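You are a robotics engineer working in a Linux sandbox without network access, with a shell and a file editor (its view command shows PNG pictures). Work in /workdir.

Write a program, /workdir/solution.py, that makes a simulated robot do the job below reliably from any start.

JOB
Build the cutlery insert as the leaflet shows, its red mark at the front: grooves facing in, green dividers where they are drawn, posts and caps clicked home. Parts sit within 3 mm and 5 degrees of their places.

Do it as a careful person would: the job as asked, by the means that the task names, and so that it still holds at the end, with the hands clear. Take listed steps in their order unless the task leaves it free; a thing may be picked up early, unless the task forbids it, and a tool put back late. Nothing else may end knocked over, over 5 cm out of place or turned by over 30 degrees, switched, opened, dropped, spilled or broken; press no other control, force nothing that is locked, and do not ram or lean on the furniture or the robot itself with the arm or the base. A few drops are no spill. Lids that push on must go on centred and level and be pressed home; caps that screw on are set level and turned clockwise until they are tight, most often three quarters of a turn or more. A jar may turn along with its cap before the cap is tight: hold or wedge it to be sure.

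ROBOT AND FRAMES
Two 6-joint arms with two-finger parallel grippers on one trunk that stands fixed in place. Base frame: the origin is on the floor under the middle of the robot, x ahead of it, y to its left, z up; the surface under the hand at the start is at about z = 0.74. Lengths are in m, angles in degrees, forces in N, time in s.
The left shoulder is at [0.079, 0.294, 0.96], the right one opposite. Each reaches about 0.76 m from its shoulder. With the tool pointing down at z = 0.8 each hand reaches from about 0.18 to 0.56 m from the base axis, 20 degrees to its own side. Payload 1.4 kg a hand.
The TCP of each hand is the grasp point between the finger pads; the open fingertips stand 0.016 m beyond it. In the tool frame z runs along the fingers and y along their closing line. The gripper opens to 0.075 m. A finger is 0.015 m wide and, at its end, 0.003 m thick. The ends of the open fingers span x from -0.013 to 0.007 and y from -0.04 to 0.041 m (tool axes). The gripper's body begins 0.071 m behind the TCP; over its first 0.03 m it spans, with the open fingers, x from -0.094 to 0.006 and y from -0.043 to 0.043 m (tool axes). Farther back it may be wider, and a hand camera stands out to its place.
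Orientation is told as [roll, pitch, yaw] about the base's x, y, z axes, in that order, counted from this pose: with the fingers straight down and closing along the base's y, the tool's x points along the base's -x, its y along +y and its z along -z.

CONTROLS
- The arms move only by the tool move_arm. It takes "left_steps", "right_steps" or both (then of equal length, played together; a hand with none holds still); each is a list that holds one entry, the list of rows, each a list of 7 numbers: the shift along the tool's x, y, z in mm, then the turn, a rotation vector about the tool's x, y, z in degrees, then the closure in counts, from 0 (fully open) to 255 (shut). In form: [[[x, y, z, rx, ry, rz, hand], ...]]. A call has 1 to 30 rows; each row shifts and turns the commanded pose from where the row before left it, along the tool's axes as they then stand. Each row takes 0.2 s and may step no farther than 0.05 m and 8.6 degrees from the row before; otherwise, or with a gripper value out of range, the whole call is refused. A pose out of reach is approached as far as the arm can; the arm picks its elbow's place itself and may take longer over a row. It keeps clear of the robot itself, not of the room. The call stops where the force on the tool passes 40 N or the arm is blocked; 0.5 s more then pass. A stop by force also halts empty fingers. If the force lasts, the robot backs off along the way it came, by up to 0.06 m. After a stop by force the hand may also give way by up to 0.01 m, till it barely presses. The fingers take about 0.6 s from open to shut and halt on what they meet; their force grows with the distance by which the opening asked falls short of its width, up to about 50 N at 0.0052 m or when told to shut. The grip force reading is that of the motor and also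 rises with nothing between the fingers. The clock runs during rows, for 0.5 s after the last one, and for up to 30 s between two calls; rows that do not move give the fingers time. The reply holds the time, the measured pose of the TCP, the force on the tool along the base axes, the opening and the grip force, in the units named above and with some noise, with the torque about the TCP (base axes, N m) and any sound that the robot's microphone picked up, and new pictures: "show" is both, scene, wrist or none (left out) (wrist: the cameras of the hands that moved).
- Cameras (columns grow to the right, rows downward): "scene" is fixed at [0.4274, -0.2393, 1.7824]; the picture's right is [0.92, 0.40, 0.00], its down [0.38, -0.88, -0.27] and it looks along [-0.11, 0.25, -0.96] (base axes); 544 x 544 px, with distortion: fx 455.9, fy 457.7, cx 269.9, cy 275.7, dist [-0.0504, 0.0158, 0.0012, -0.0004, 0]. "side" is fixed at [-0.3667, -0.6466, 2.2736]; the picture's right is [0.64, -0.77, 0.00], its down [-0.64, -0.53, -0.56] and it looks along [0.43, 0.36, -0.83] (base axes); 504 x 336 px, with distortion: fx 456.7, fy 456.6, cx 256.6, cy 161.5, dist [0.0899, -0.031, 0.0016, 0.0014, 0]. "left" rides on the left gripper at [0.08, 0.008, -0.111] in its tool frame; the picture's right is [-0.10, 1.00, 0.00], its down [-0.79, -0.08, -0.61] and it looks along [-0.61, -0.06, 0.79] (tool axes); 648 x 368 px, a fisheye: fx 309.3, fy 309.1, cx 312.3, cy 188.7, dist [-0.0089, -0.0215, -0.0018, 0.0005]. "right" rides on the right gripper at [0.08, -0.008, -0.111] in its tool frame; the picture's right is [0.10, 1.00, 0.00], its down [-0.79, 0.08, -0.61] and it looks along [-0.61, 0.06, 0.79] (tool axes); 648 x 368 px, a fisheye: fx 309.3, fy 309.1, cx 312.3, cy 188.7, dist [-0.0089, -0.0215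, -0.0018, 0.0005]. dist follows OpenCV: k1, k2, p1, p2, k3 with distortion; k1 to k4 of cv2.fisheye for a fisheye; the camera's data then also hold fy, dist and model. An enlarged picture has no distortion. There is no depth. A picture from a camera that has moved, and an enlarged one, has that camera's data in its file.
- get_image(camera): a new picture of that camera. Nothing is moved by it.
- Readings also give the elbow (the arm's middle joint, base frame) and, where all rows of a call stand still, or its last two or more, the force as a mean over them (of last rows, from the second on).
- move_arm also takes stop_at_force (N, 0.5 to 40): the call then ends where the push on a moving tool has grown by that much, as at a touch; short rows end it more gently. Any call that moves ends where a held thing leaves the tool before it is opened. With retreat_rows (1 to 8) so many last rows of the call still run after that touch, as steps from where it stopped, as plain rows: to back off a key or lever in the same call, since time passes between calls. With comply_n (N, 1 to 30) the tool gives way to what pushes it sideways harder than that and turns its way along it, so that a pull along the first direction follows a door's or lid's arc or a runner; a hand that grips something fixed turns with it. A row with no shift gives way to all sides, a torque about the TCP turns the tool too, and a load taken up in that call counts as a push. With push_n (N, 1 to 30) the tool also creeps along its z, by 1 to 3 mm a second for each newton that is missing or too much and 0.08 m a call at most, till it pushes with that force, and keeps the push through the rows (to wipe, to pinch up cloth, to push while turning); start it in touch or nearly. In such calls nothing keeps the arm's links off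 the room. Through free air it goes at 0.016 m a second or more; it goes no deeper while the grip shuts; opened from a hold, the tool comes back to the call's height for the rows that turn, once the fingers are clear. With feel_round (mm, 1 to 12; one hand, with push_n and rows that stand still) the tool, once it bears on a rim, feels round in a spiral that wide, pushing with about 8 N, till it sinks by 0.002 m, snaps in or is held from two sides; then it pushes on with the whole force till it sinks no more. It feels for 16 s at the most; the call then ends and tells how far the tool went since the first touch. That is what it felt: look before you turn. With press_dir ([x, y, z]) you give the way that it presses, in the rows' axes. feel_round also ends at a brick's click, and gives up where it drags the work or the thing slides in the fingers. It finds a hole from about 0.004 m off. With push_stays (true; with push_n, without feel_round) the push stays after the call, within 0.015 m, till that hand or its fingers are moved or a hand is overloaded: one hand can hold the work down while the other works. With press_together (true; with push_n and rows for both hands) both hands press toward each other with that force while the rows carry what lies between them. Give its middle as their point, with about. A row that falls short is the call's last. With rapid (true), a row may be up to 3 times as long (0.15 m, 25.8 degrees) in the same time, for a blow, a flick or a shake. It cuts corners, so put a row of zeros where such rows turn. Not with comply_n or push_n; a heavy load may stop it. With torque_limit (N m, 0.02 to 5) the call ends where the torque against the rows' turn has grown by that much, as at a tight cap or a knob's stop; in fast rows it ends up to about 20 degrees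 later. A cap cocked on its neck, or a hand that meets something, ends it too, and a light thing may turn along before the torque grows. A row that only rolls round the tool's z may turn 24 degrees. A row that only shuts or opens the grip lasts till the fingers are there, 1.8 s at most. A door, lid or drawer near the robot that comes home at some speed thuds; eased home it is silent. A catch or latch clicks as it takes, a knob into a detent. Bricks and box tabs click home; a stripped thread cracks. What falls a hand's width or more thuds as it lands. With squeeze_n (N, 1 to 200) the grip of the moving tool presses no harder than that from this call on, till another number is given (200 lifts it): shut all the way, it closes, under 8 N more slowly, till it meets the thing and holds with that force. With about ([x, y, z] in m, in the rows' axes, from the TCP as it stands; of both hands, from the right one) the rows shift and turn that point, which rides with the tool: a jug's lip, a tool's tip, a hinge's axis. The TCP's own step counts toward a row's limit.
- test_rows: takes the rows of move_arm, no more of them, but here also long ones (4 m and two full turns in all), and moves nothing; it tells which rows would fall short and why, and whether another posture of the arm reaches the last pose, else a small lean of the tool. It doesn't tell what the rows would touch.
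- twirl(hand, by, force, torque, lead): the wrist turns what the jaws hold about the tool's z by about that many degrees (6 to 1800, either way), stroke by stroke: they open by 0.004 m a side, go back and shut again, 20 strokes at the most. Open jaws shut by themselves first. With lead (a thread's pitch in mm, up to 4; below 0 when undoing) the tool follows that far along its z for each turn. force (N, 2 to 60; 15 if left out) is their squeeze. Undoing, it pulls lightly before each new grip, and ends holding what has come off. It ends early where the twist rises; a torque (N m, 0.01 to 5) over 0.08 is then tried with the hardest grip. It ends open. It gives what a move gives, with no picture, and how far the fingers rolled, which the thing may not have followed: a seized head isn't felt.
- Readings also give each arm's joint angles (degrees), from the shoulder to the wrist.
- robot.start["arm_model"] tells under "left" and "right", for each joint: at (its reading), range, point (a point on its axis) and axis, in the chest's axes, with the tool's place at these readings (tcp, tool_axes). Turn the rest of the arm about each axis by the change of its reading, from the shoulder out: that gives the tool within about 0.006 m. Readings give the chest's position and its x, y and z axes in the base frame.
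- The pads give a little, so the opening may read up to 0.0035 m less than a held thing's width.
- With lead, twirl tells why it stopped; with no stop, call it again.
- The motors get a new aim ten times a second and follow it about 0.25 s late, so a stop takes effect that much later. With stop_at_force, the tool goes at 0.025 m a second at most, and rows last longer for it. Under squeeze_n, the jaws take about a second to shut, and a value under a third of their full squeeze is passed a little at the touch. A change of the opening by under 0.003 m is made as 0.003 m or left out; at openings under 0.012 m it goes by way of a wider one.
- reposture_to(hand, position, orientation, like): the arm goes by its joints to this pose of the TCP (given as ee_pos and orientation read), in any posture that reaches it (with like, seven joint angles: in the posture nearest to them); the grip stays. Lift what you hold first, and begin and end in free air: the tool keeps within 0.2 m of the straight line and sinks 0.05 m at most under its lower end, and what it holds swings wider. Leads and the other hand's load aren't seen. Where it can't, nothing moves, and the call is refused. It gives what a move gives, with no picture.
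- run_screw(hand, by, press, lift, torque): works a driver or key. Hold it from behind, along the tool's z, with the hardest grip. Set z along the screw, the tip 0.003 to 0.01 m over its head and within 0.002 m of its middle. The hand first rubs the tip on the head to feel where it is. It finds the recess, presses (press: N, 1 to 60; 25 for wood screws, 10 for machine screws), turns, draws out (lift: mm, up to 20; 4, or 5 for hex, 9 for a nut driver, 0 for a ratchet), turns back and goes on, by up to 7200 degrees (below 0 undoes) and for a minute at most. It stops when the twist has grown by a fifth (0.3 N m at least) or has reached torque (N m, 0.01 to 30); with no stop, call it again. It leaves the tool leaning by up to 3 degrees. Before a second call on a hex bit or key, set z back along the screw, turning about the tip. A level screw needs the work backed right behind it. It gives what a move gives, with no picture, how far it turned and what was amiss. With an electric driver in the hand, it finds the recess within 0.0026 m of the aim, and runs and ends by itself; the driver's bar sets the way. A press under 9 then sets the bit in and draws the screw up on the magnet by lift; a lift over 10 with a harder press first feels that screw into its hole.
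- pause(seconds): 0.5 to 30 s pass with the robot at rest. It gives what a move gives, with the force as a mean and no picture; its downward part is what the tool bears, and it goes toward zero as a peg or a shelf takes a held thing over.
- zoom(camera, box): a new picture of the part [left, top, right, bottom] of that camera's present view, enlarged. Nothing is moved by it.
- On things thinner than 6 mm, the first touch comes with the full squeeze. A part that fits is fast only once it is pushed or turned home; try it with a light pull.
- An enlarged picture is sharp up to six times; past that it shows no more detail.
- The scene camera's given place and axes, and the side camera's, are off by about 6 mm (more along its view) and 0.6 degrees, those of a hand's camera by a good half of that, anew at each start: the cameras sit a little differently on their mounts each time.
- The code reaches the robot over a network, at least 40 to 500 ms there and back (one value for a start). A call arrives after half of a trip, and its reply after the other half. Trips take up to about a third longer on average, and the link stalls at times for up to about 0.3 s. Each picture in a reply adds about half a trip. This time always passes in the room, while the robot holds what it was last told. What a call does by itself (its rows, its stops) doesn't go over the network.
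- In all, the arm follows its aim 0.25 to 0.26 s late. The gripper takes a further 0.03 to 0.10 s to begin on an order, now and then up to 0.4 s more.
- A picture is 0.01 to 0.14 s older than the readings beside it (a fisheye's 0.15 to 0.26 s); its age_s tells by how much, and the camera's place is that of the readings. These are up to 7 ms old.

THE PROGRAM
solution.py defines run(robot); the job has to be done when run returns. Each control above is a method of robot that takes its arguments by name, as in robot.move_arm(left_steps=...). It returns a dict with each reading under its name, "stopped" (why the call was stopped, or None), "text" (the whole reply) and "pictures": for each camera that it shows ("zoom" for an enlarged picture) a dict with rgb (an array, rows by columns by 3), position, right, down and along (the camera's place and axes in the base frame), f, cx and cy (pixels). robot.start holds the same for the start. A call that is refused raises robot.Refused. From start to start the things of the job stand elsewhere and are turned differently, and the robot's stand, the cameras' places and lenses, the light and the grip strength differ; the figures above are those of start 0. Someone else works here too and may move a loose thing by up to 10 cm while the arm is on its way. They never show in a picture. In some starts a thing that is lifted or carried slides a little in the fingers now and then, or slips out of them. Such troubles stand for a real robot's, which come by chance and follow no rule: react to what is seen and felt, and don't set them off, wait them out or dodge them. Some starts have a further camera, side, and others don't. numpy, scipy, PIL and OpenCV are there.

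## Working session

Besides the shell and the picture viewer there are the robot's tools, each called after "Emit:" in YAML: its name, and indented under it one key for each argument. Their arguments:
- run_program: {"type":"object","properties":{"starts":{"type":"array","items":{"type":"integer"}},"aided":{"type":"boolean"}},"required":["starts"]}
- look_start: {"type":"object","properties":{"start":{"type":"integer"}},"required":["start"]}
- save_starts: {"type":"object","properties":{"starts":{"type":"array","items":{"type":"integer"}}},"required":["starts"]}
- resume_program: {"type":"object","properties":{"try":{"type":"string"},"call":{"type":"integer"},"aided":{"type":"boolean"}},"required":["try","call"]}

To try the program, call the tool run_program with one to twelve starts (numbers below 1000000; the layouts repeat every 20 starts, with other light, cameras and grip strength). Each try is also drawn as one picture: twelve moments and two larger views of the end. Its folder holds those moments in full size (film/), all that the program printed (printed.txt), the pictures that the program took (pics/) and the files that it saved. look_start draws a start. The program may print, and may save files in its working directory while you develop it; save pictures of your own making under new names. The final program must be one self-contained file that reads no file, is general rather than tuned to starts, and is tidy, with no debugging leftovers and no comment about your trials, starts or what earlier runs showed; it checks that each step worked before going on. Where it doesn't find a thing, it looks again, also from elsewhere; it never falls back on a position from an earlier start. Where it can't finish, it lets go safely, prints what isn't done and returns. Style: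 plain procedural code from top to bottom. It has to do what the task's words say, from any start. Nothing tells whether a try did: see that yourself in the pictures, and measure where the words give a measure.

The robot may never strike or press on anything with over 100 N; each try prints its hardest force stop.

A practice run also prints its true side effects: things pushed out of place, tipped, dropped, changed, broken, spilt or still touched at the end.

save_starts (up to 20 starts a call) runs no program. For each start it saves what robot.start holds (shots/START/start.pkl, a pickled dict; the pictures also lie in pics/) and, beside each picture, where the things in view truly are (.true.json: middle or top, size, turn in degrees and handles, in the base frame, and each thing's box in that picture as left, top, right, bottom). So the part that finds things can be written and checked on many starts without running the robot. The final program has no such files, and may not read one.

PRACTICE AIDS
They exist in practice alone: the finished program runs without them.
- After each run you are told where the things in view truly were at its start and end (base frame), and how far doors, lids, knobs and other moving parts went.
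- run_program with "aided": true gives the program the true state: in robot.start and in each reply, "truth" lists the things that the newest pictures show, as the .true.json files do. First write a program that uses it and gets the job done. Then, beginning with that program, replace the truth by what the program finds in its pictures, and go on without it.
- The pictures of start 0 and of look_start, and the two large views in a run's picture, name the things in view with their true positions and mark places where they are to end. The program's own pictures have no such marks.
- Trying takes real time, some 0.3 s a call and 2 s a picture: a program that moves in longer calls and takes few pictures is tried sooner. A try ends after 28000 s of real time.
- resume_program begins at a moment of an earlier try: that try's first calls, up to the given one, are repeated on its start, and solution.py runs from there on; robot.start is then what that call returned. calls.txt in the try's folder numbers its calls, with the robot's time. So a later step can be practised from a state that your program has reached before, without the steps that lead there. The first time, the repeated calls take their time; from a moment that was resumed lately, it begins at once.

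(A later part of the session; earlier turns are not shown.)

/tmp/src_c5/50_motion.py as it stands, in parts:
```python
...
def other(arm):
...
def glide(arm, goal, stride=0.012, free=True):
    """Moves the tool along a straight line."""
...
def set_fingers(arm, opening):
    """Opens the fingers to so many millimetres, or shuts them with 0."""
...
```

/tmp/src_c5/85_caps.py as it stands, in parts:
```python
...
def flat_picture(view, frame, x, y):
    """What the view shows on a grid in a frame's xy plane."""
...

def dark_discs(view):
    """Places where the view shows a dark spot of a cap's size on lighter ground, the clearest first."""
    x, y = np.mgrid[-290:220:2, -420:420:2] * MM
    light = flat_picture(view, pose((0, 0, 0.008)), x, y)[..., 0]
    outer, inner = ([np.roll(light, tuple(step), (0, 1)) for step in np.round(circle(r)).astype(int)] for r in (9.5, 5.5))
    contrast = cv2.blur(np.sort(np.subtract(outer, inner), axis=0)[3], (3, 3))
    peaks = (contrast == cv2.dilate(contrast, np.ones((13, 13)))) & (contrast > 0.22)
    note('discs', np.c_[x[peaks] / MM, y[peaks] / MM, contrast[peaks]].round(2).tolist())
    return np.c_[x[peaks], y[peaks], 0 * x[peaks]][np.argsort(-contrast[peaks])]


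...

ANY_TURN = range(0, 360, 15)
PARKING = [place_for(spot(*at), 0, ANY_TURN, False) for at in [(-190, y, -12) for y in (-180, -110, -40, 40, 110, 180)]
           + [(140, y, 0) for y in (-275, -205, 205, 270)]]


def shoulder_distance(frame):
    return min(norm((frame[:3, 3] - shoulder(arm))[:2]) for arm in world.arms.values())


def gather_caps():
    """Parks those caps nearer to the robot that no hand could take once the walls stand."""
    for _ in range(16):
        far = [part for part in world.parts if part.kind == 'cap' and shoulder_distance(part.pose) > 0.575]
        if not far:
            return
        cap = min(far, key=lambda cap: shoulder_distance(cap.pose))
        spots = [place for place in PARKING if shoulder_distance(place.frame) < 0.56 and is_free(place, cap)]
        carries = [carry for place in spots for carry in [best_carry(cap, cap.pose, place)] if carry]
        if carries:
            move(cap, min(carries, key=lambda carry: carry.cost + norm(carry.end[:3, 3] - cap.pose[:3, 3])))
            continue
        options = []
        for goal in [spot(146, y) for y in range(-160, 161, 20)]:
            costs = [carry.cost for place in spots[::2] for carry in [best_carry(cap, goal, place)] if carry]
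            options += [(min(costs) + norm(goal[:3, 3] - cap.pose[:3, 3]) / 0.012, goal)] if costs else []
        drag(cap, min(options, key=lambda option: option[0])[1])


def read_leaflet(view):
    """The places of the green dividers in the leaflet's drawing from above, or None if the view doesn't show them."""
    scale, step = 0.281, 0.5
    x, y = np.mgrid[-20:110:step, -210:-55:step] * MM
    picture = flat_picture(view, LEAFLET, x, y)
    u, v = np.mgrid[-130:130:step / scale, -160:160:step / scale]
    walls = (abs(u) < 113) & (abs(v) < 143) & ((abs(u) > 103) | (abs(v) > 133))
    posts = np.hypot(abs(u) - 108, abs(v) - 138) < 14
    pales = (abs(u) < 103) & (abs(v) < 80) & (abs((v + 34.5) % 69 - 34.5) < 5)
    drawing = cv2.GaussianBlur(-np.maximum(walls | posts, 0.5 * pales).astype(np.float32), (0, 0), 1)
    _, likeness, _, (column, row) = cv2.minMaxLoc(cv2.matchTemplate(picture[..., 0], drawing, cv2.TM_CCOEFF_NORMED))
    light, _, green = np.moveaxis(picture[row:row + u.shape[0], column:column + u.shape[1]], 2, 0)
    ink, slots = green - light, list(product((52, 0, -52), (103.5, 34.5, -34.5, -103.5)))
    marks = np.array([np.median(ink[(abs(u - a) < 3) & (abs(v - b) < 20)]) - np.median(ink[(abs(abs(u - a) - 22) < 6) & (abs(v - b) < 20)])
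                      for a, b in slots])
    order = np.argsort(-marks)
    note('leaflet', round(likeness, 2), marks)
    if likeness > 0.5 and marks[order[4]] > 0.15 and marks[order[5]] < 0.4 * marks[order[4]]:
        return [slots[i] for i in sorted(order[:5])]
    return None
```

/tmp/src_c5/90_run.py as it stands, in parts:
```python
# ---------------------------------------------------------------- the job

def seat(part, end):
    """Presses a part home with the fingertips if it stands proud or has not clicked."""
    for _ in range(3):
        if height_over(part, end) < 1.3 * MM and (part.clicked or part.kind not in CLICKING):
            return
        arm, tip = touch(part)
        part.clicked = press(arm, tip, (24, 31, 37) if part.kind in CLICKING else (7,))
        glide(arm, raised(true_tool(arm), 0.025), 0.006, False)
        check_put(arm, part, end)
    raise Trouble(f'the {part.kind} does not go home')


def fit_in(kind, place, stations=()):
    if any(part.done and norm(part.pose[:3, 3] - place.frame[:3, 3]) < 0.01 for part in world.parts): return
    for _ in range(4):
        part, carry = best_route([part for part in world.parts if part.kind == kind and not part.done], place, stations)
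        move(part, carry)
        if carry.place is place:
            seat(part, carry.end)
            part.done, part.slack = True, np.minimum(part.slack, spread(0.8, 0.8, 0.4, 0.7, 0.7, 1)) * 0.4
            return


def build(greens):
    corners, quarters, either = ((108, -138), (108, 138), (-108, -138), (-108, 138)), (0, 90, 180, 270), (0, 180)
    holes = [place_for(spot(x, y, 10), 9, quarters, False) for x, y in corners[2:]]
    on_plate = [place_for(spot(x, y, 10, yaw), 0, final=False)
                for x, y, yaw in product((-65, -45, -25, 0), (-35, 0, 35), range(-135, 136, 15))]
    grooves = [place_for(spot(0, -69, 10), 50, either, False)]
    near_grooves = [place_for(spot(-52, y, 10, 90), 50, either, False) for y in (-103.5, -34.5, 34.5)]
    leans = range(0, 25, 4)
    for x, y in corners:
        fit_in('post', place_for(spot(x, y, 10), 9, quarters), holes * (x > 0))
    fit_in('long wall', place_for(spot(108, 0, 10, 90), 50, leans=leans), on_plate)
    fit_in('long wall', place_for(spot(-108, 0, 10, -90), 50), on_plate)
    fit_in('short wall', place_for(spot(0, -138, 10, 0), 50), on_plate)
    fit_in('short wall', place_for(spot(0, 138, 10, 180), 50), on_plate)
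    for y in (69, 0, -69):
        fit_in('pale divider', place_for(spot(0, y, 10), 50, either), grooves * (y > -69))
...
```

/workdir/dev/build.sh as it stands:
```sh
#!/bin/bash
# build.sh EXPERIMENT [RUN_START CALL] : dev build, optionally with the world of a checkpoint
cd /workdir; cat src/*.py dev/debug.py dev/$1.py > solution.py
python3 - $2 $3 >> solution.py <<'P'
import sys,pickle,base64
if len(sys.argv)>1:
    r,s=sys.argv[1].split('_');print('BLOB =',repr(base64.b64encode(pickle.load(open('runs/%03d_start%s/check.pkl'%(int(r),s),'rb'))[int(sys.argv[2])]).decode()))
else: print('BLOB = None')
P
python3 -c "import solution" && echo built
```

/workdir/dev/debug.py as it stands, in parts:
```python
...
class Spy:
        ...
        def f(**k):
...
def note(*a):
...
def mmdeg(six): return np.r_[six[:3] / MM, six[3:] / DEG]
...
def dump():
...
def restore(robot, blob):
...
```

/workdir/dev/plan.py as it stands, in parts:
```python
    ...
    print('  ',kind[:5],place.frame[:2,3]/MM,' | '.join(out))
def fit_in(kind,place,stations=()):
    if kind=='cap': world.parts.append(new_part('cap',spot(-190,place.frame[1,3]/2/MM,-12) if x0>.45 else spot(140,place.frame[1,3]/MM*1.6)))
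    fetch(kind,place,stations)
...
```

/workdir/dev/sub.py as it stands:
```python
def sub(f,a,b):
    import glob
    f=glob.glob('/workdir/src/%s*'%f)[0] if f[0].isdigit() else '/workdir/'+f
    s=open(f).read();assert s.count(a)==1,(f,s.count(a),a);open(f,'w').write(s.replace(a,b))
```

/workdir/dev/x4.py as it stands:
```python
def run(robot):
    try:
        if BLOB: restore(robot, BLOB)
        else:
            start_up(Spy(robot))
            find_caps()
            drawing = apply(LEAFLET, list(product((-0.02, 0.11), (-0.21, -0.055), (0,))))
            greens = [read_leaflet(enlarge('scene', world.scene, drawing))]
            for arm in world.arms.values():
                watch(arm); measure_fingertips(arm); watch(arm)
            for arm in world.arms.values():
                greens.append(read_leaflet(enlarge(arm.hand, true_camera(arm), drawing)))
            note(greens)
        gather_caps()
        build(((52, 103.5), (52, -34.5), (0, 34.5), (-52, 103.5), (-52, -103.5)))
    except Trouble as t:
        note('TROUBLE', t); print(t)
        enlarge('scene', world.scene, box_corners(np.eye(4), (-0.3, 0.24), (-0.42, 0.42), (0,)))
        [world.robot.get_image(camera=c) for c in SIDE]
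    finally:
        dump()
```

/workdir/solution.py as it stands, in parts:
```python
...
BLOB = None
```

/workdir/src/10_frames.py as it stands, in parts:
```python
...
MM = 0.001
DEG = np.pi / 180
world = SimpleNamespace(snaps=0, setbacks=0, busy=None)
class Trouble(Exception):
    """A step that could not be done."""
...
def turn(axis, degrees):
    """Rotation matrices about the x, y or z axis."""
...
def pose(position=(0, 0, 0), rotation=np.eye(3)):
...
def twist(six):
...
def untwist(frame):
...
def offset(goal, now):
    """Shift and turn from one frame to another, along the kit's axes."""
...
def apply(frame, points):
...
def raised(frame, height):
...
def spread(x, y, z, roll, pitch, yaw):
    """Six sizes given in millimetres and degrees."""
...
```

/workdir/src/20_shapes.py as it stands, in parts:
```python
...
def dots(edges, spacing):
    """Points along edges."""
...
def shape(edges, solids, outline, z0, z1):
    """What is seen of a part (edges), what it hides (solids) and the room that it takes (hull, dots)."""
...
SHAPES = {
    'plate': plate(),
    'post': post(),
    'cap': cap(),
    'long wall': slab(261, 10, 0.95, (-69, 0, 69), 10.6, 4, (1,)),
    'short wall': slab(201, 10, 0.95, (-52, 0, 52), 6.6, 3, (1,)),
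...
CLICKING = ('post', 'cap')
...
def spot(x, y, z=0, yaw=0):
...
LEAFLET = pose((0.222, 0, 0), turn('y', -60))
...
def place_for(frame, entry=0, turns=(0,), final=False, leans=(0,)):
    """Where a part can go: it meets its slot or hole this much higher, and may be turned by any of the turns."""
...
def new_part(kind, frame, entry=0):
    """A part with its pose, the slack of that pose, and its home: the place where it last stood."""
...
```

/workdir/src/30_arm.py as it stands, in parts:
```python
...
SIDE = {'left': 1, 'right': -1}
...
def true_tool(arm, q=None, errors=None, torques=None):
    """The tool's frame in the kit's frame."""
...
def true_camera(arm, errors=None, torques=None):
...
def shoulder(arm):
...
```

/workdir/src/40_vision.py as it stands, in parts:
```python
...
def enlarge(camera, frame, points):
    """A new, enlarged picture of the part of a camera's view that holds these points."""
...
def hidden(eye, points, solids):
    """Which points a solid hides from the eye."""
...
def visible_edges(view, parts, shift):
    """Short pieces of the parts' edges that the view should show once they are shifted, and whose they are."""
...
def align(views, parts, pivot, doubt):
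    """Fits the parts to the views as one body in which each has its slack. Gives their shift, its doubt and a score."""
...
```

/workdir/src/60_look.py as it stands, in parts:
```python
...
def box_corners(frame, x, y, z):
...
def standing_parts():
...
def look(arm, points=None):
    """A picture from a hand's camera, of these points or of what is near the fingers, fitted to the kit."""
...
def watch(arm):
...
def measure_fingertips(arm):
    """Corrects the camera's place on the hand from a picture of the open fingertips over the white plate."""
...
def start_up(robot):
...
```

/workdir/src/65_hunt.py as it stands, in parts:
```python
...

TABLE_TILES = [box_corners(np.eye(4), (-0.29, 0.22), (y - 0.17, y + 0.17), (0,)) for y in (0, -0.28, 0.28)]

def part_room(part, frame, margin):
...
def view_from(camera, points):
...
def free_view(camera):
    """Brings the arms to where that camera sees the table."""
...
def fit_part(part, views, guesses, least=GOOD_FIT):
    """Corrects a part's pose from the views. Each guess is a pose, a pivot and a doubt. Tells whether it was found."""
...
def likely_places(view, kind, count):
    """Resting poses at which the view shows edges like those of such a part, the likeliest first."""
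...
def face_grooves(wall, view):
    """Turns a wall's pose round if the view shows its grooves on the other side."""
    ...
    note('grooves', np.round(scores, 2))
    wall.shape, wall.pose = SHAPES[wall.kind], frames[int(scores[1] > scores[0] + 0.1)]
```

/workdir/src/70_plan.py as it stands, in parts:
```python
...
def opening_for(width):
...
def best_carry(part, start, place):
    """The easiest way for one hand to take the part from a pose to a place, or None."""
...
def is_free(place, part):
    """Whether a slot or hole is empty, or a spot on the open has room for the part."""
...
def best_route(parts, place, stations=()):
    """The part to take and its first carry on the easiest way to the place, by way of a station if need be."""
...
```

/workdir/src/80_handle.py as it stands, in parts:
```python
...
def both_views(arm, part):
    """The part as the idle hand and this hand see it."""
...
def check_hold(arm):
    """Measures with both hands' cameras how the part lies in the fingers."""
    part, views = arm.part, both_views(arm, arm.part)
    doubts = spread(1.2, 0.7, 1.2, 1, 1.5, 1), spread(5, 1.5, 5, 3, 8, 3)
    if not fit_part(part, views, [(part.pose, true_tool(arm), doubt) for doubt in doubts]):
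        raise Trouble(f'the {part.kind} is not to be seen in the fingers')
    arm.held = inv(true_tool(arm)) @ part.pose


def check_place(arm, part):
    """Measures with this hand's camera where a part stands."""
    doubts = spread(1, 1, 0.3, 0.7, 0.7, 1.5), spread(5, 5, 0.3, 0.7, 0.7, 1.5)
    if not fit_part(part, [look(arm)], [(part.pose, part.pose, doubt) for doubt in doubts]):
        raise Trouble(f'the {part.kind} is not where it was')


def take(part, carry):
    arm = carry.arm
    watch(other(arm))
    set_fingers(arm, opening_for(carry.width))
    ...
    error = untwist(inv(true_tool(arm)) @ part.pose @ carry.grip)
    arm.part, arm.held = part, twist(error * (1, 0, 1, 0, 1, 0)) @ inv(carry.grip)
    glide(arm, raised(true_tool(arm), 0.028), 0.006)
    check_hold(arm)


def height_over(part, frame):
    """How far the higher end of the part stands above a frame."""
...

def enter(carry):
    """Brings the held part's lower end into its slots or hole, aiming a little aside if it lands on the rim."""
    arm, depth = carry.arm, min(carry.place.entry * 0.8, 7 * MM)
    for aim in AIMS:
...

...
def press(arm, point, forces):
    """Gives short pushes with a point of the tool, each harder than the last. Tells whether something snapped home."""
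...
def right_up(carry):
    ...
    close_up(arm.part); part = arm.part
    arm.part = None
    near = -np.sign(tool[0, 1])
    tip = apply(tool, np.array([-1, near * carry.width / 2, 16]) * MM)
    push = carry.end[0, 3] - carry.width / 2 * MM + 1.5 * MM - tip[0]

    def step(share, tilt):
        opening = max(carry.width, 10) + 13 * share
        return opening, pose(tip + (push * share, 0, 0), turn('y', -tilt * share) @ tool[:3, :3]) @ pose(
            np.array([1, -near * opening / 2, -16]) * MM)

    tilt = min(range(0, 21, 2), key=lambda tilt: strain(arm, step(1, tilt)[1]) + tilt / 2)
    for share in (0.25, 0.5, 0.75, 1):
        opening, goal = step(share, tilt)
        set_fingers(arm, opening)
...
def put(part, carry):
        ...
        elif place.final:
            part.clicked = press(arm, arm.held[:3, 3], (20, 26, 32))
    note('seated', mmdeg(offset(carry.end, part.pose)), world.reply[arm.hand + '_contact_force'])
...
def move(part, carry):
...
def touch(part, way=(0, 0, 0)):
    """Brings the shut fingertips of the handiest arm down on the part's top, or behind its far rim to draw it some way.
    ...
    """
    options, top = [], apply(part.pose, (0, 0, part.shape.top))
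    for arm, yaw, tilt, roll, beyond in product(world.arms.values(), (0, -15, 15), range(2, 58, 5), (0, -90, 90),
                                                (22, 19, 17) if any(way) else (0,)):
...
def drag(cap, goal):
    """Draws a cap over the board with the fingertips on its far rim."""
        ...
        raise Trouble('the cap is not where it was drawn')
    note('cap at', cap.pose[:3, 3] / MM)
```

```bash
cd /workdir && cat > /tmp/e2.py <<'E'
import sys;sys.path.insert(0,'/workdir/dev')
from sub import sub
open('/workdir/src/65_hunt.py','a').write('''

def hunt(kind, near, guesses=()):
    """A part of this kind that is not yet known: at a guessed pose, near a point or anywhere, by one camera after another."""
    hulls = [part.shape.hull @ inv(part.pose) for part in world.parts[1:] if part.kind in (kind, 'post')]
    tiles = [box_corners(pose(near * np.array((1, 1, 0))), (-0.13, 0.13), (-0.17, 0.17), (0,))] + TABLE_TILES
    for camera, tile in product(('scene', *SIDE), [None] + tiles):
        free_view(camera)
        fits = [(SURE_FIT[kind == 'cap'], None)]
        for frame in guesses if tile is None else likely_places(view_from(camera, tile), kind, 6):
            part = new_part(kind, frame)
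            eye = world.scene if camera == 'scene' else true_camera(world.arms[camera])
            if not hidden(eye[:3, 3], apply(frame, part.shape.dots.mean(0)[None]), hulls)[0]:
                view = view_from(camera, part_room(part, frame, 0.02))
                doubt = spread(3, 3, 0.3, 0.1, 0.1, 0.1) if kind == 'cap' else spread(4, 4, 0.5, 0.5, 0.5, 4)
                shift, _, score = align([view], [part], pose(frame[:3, 3]), np.diag(doubt ** 2))
                fits.append((score, shift @ frame))
                if score > 0.8:
                    break
        score, frame = max(fits, key=lambda fit: fit[0])
        if frame is not None:
            note('! found', kind, camera, round(score, 2), mmdeg(untwist(frame)).round())
            return frame
    raise Trouble(f'a {kind} is not to be found')


def find_again(part):
    """Looks for a part that may have been moved or dropped."""
    world.parts = [one for one in world.parts if one is not part]
    part.pose = hunt(part.kind, part.pose[:3, 3], [part.home.frame])
    world.parts.append(part)
    error = offset(part.pose, part.home.frame)
    if norm(error[:3]) > 6 * MM or norm(error[3:]) > 8 * DEG and part.kind != 'cap':
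        part.home = place_for(part.pose)
        if 'wall' in part.kind and part.pose[2, 2] > 0.9:
            face_grooves(part, view_from('scene', part_room(part, part.pose, 0.01)))
    elif part.kind != 'cap' or part.home.entry:
        part.pose = part.home.frame
''')
sub('65',"TABLE_TILES =","SURE_FIT = (0.5, 0.68)\nTABLE_TILES =")
sub('80','''    part, views = arm.part, both_views(arm, arm.part)
    doubts = spread(1.2, 0.7, 1.2, 1, 1.5, 1), spread(5, 1.5, 5, 3, 8, 3)
    if not fit_part(part, views, [(part.pose, true_tool(arm), doubt) for doubt in doubts]):
''','''    part, doubts = arm.part, (spread(1.2, 0.7, 1.2, 1, 1.5, 1), spread(5, 1.5, 5, 3, 8, 3), spread(12, 1, 12, 2, 20, 2))
    if arm.opening < 2 * MM:
        raise Trouble(f'the {part.kind} has slipped out of the fingers')
    if not fit_part(part, both_views(arm, part), [(part.pose, true_tool(arm), doubt) for doubt in doubts]):
''')
sub('80','''    """Measures with this hand's camera where a part stands."""
    doubts = spread(1, 1, 0.3, 0.7, 0.7, 1.5), spread(5, 5, 0.3, 0.7, 0.7, 1.5)
    if not fit_part(part, [look(arm)], [(part.pose, part.pose, doubt) for doubt in doubts]):
        raise Trouble(f'the {part.kind} is not where it was')
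''','''    """Measures where a part stands: with this hand's camera, and with the others if it is hidden from that."""
    views, doubts = [], (spread(1, 1, 0.3, 0.7, 0.7, 1.5), spread(5, 5, 0.3, 0.7, 0.7, 1.5))
    for camera in (arm.hand, other(arm).hand, 'scene'):
        views.append(view_from(camera, part_room(part, part.pose, 0.06)) if views else look(arm))
        if sum(len(visible_edges(view, [part], np.eye(4))[0]) for view in views) >= 20:
            if fit_part(part, views, [(part.pose, part.pose, doubt) for doubt in doubts], 0.4):
                return
            raise Trouble(f'the {part.kind} is not where it was')
''')
sub('80',"""    arm.part, arm.held = part, twist(error * (1, 0, 1, 0, 1, 0)) @ inv(carry.grip)
""","""    arm.part, arm.width, arm.held = part, carry.width, twist(error * (1, 0, 1, 0, 1, 0)) @ inv(carry.grip)
""")
sub('80',"""    else:
        enter(carry)
        if carry.lean:""","""    else:
        snaps = world.snaps
        enter(carry)
        if carry.lean:""")
sub('80',"part.clicked = press(arm, arm.held[:3, 3], (20, 26, 32))","part.clicked = world.snaps > snaps or press(arm, arm.held[:3, 3], (20, 26, 32))")
sub('80',"""    arm.part = None
    set_fingers(arm, opening_for(carry.width))
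    tool = true_tool(arm)
    glide(arm, raised(tool, max(part.pose[2, 3] + part.shape.top + 0.03 - tool[2, 3], 0.005)))
    check_put(arm, part, carry.end)


def check_put(arm, part, end):
    \"\"\"Measures where a part has come to rest.\"\"\"
    last, part.pose = part.pose, end
    close, wide = spread(1, 1, 2, 1, 1, 1), spread(3, 3, 12, 6, 5, 3)
    if not fit_part(part, both_views(arm, part), [(end, end, close), (last, last, close * 2), (end, end, wide), (last, last, wide)]):
""","""    arm.part, part.home = None, place_for(carry.end, place.entry / MM, final=place.final)
    set_fingers(arm, opening_for(carry.width))
    tool = true_tool(arm)
    glide(arm, raised(tool, max(part.pose[2, 3] + part.shape.top + 0.03 - tool[2, 3], 0.005)))
    check_put(arm, part)


def check_put(arm, part):
    \"\"\"Measures where a part has come to rest.\"\"\"
    last, end = part.pose, part.home.frame
    part.pose, loose, wide = end, spread(2, 2, 3, 2, 2, 2), spread(3, 3, 12, 6, 5, 3)
    close = spread(0.5, 0.5, 2, 0.5, 0.6, 0.3) if part.home.entry else spread(1.5, 1.5, 0.5, 0.3, 0.3, 1.5)
    if not fit_part(part, both_views(arm, part), [(end, end, close), (last, last, loose), (end, end, wide), (last, last, wide)], 0.35):
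""")
sub('80',"""    take(part, carry)
    put(part, carry)
""","""    world.busy = part
    if not carry.arm.part:
        take(part, carry)
    put(part, carry)
""")
sub('80',"""    options, top = [], apply(part.pose, (0, 0, part.shape.top))
""","""    options, top, world.busy = [], apply(part.pose, (0, 0, part.shape.top)), part
""")
sub('80',"""    note('cap at', cap.pose[:3, 3] / MM)
""","""    cap.home = place_for(cap.pose)
    note('cap at', cap.pose[:3, 3] / MM)
""")
s=open('/workdir/src/85_caps.py').read();a=s.index('def dark_discs');b=s.index('def read_leaflet')
open('/workdir/src/85_caps.py','w').write(s[:a]+'''ANY_TURN = range(0, 360, 15)
PARKING = [place_for(spot(*at), 0, ANY_TURN) for at in [(-190, y, -12) for y in (-180, -110, -40, 40, 110, 180)]
           + [(140, y, 0) for y in (-275, -205, 205, 270)]]


def shoulder_distance(frame):
    return min(norm((frame[:3, 3] - shoulder(arm))[:2]) for arm in world.arms.values())


def gather_caps():
    """Parks one more cap that is in the way, or that no hand could take once the walls stand. Tells if there was none."""
    caps = [part for part in world.parts if part.kind == 'cap' and not part.home.final]
    caps = [cap for cap in caps if shoulder_distance(cap.home.frame) > 0.575 or (abs(cap.home.frame[:2, 3]) < (0.14, 0.17)).all()]
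    if not caps:
        return True
    cap = min(caps, key=lambda cap: (cap is not world.busy, shoulder_distance(cap.pose)))
    spots = [place for place in PARKING if shoulder_distance(place.frame) < 0.56 and is_free(place, cap)]
    carries = [carry for place in spots for carry in [best_carry(cap, cap.pose, place)] if carry]
    if carries:
        move(cap, min(carries, key=lambda carry: carry.cost + norm(carry.end[:3, 3] - cap.pose[:3, 3]) + 2 * (carry.end[0, 3] > 0)))
        return False
    options = []
    for goal in [spot(146, y) for y in range(-160, 161, 20)]:
        costs = [carry.cost for place in spots[::2] for carry in [best_carry(cap, goal, place)] if carry]
        options += [(min(costs) + norm(goal[:3, 3] - cap.pose[:3, 3]) / 0.012, goal)] if costs else []
    if not options or cap not in standing_parts():
        raise Trouble('there is no way to park a cap')
    drag(cap, min(options, key=lambda option: option[0])[1])
    return False


'''.replace('cap not in standing_parts()','any(arm.part for arm in world.arms.values())')+s[b:]+'''def green_places():
    """Reads from the leaflet where the green dividers go, counted from the plate's red mark."""
    x, y = np.meshgrid((-0.118, -0.116, 0.116, 0.118), (-0.006, 0, 0.006))
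    _, warm, green = flat_picture(view_from('scene', box_corners(np.eye(4), x[0], y[:, 0], (0.01,))), pose((0, 0, 0.01)), x, y).T
    facing = -np.sign(((warm - green) * x.T).sum())
    for camera in ('scene', *SIDE):
        free_view(camera)
        slots = read_leaflet(view_from(camera, box_corners(LEAFLET, (-0.02, 0.11), (-0.21, -0.055), (0,))))
        if slots:
            return sorted(((x * facing, y * facing) for x, y in slots), reverse=True)
    raise Trouble('the leaflet cannot be read')


''')
open('/workdir/src/90_run.py','w').write('''# ---------------------------------------------------------------- the job

def seat(part):
    """Presses a part home with the fingertips if it stands proud or has not clicked."""
    end, clicking = part.home.frame, part.kind in CLICKING
    for forces in ((24, 31, 37), (32, 38, 44), (38, 44, 48), None):
        proud = height_over(part, end)
        if proud < 1.8 * MM and (part.clicked or not clicking) or proud < 0.8 * MM and not forces:
            break
        if not forces:
            raise Trouble(f'the {part.kind} does not go home')
        arm, tip = touch(part)
        if not clicking:
            glide(arm, raised(true_tool(arm), min(-(part.pose - end)[2, 3], 0)), 0.004, False)
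        part.clicked = press(arm, tip, forces if clicking else (7,)) or part.clicked
        glide(arm, raised(true_tool(arm), 0.025 + proud), 0.006, False)
        check_put(arm, part)
    part.pose, part.slack, part.done = end, spread(0.3, 0.3, 0.2, 0.3, 0.1, 0.15), True


def fit_in(kind, place, stations=()):
    """One step toward having a part of this kind at home in that place. Tells whether it is."""
    if any(part.done and norm(part.pose[:3, 3] - place.frame[:3, 3]) < 0.01 for part in world.parts): return True
    parts = [part for part in world.parts if part.kind == kind and not part.done]
    for part in parts:
        if part.home.final and not any(arm.part for arm in world.arms.values()):
            seat(part)
            return True
    for arm in world.arms.values():
        if arm.part:
            parts, stations = [arm.part], [*stations, arm.part.home]
    if kind != 'cap' or gather_caps():
        move(*best_route(parts, place, stations))
    return False


def back_off():
    """Lifts the hands clear. Fingers that hold nothing for sure are opened first."""
    for arm in world.arms.values():
        if arm.opening < 2 * MM:
            arm.part = None
        with suppress(Trouble):
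            if not arm.part and arm.closure == 255 and arm.opening > 2 * MM:
                set_fingers(arm, opening_for(arm.opening / MM))
            lowest = (arm.part.pose if arm.part else raised(true_tool(arm), -0.016))[2, 3]
            if lowest < 0.075:
                glide(arm, raised(true_tool(arm), 0.08 - lowest), 0.008, False)


def recover():
    """After a setback: lifts the hands clear and finds the part that was being handled."""
    back_off()
    holders = [arm for arm in world.arms.values() if arm.part]
    if holders:
        check_hold(holders[0])
    elif world.busy and not world.busy.done:
        find_again(world.busy)


def persist(step, *arguments):
    """Repeats a step until it tells that all is done, recovering from what goes wrong on the way."""
    world.setbacks, world.busy, troubled = 0, None, False
    for _ in range(30):
        try:
            if troubled:
                recover()
            troubled = False
            if step(*arguments):
                return
        except Trouble as trouble:
            note('! trouble', trouble)
            world.setbacks, troubled = world.setbacks + 1, True
            if world.setbacks > 6:
                raise
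    raise Trouble('the work does not get on')


def build(greens):
    corners, quarters, either = ((108, -138), (108, 138), (-108, -138), (-108, 138)), (0, 90, 180, 270), (0, 180)
    holes = [place_for(spot(x, y, 10), 9, quarters) for x, y in corners[2:]]
    on_plate = [place_for(spot(x, y, 10, yaw)) for x, y, yaw in product((-65, -45, -25, 0), (-35, 0, 35), range(-135, 136, 15))]
    grooves = [place_for(spot(0, -69, 10), 50, either)]
    near_grooves = [place_for(spot(-52, y, 10, 90), 50, either) for y in (-103.5, -34.5, 34.5)]
    leans = range(0, 25, 4)
    for x, y in corners:
        persist(fit_in, 'post', place_for(spot(x, y, 10), 9, quarters, True), holes * (x > 0))
    world.parts[0].slack = spread(1, 1, 0.2, 0, 0, 0.1)  # from here on the posts are the finer marks
    persist(fit_in, 'long wall', place_for(spot(108, 0, 10, 90), 50, (0,), True, leans), on_plate)
    persist(fit_in, 'long wall', place_for(spot(-108, 0, 10, -90), 50, (0,), True), on_plate)
    persist(fit_in, 'short wall', place_for(spot(0, -138, 10, 0), 50, (0,), True), on_plate)
    persist(fit_in, 'short wall', place_for(spot(0, 138, 10, 180), 50, (0,), True), on_plate)
    for y in (69, 0, -69):
        persist(fit_in, 'pale divider', place_for(spot(0, y, 10), 50, either, True), grooves * (y > -69))
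    for x, y in greens:
        persist(fit_in, 'green divider', place_for(spot(x, y, 10, 90), 50, either, True, leans), near_grooves)
    for x, y in corners:
        persist(fit_in, 'cap', place_for(spot(x, y, 60.7), 6.5, ANY_TURN, True))


def survey():
    """Finds the caps and the walls' grooved sides, and gets to know the hands. Gives the green dividers' places."""
    for wall in [part for part in world.parts if 'wall' in part.kind]:
        face_grooves(wall, view_from('scene', part_room(wall, wall.pose, 0.01)))
    for y in (-0.1, -0.1, 0.1, 0.1):
        world.parts.append(new_part('cap', hunt('cap', (0.15, y, 0))))
    greens = green_places()
    for arm in world.arms.values():
        watch(arm)
        measure_fingertips(arm)
        watch(arm)
    return greens


''')
open('/workdir/dev/x4.py','w').write('''def run(robot):
    try:
        if BLOB: restore(robot, BLOB)
        else:
            start_up(Spy(robot))
            world.greens = survey()
            note(world.greens)
        persist(gather_caps)
        build(world.greens)
    except Trouble as t:
        note('TROUBLE', t); print(t)
        enlarge('scene', world.scene, box_corners(np.eye(4), (-0.3, 0.24), (-0.42, 0.42), (0,)))
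        [world.robot.get_image(camera=c) for c in SIDE]
    finally:
        dump()
''')
E
python3 /tmp/e2.py && dev/build.sh x4; grep -n "def read_leaflet" -A22 src/85_caps.py | tail -5
```

```text
built
58-        return [slots[i] for i in sorted(order[:5])]
59-    return None
60-
61-
62-def green_places():
```

```bash
cd /workdir && python3 - <<'E'
import sys;sys.path.insert(0,'/workdir/dev')
from sub import sub
sub('65',"if part.kind in (kind, 'post')]","if part.kind == kind]")
sub('65',"in world.parts[1:] if part.kind == kind]","in world.parts if part.kind == kind]")
sub('65',"wall.shape, wall.pose = SHAPES[wall.kind], frames[int(scores[1] > scores[0] + 0.1)]","""wall.shape = SHAPES[wall.kind]
    wall.pose = wall.home.frame = wall.home.frame @ pose(rotation=turn('z', 180 * (scores[1] > scores[0] + 0.1)))""")
sub('dev/plan.py',"def fit_in(kind,place,stations=()):","def persist(f,*a): f(*a)\ndef fit_in(kind,place,stations=()):")
E
python3 dev/plan.py "[(0.54,0.05)]" | cut -c1-150; dev/build.sh x4
```

```text
0.54 0.05
   post [ 108. -138.] l c0.0 x-3 t10 q103/100 ->st[-108.  138.]0 | r c2.4 x-0 t45 q56/62
   post [108. 138.] l c1.4 x-5 t35 q76/58
   post [-108. -138.] l c0.6 x-5 t30 q111/65
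   post [-108.  138.] l c0.0 x-3 t15 q65/106
   long  [108.   0.] l c0.1 x-16 t15 q64/65 ->st[-65.  35.]75 | l c12.9 x40 t35 LEAN24 q75/59
   long  [-108.    0.] l c0.2 x-5 t20 q66/82
   short [   0. -138.] l c3.3 x-75 t40 q131/63
   short [  0. 138.] l c0.2 x-3 t10 q65/60 ->st[-45.  35.]75 | l c0.1 x16 t15 q63/68
   pale  [ 0. 69.] r c7.0 x-75 t40 q129/47
   pale  [0. 0.] r c1.9 x-41 t40 q122/67
   pale  [  0. -69.] r c0.7 x-18 t30 q103/63
   green [ 52. 104.] r c0.3 x-17 t20 q103/63 ->st[ -52. -104.]90 | l c8.2 x6 t35 LEAN12 q60/63
   green [ 52. -34.] r c4.7 x0 t45 END q128/54
   green [ 0. 34.] r c6.8 x0 t45 END q116/48
   green [-52. 104.] r c2.1 x0 t30 END q83/67 ->st[-52. -34.]90 | l c0.3 x17 t20 q61/77
   green [ -52. -104.] r c2.1 x0 t30 END q64/85
   cap [ 108. -138.] r c2.0 x-7 t45 q89/66
   cap [108. 138.] l c1.4 x-7 t40 q150/65
   cap [-108. -138.] r c0.0 x-3 t10 q97/83
   cap [-108.  138.] l c0.0 x-3 t10 q116/97
17.6 s
built
```

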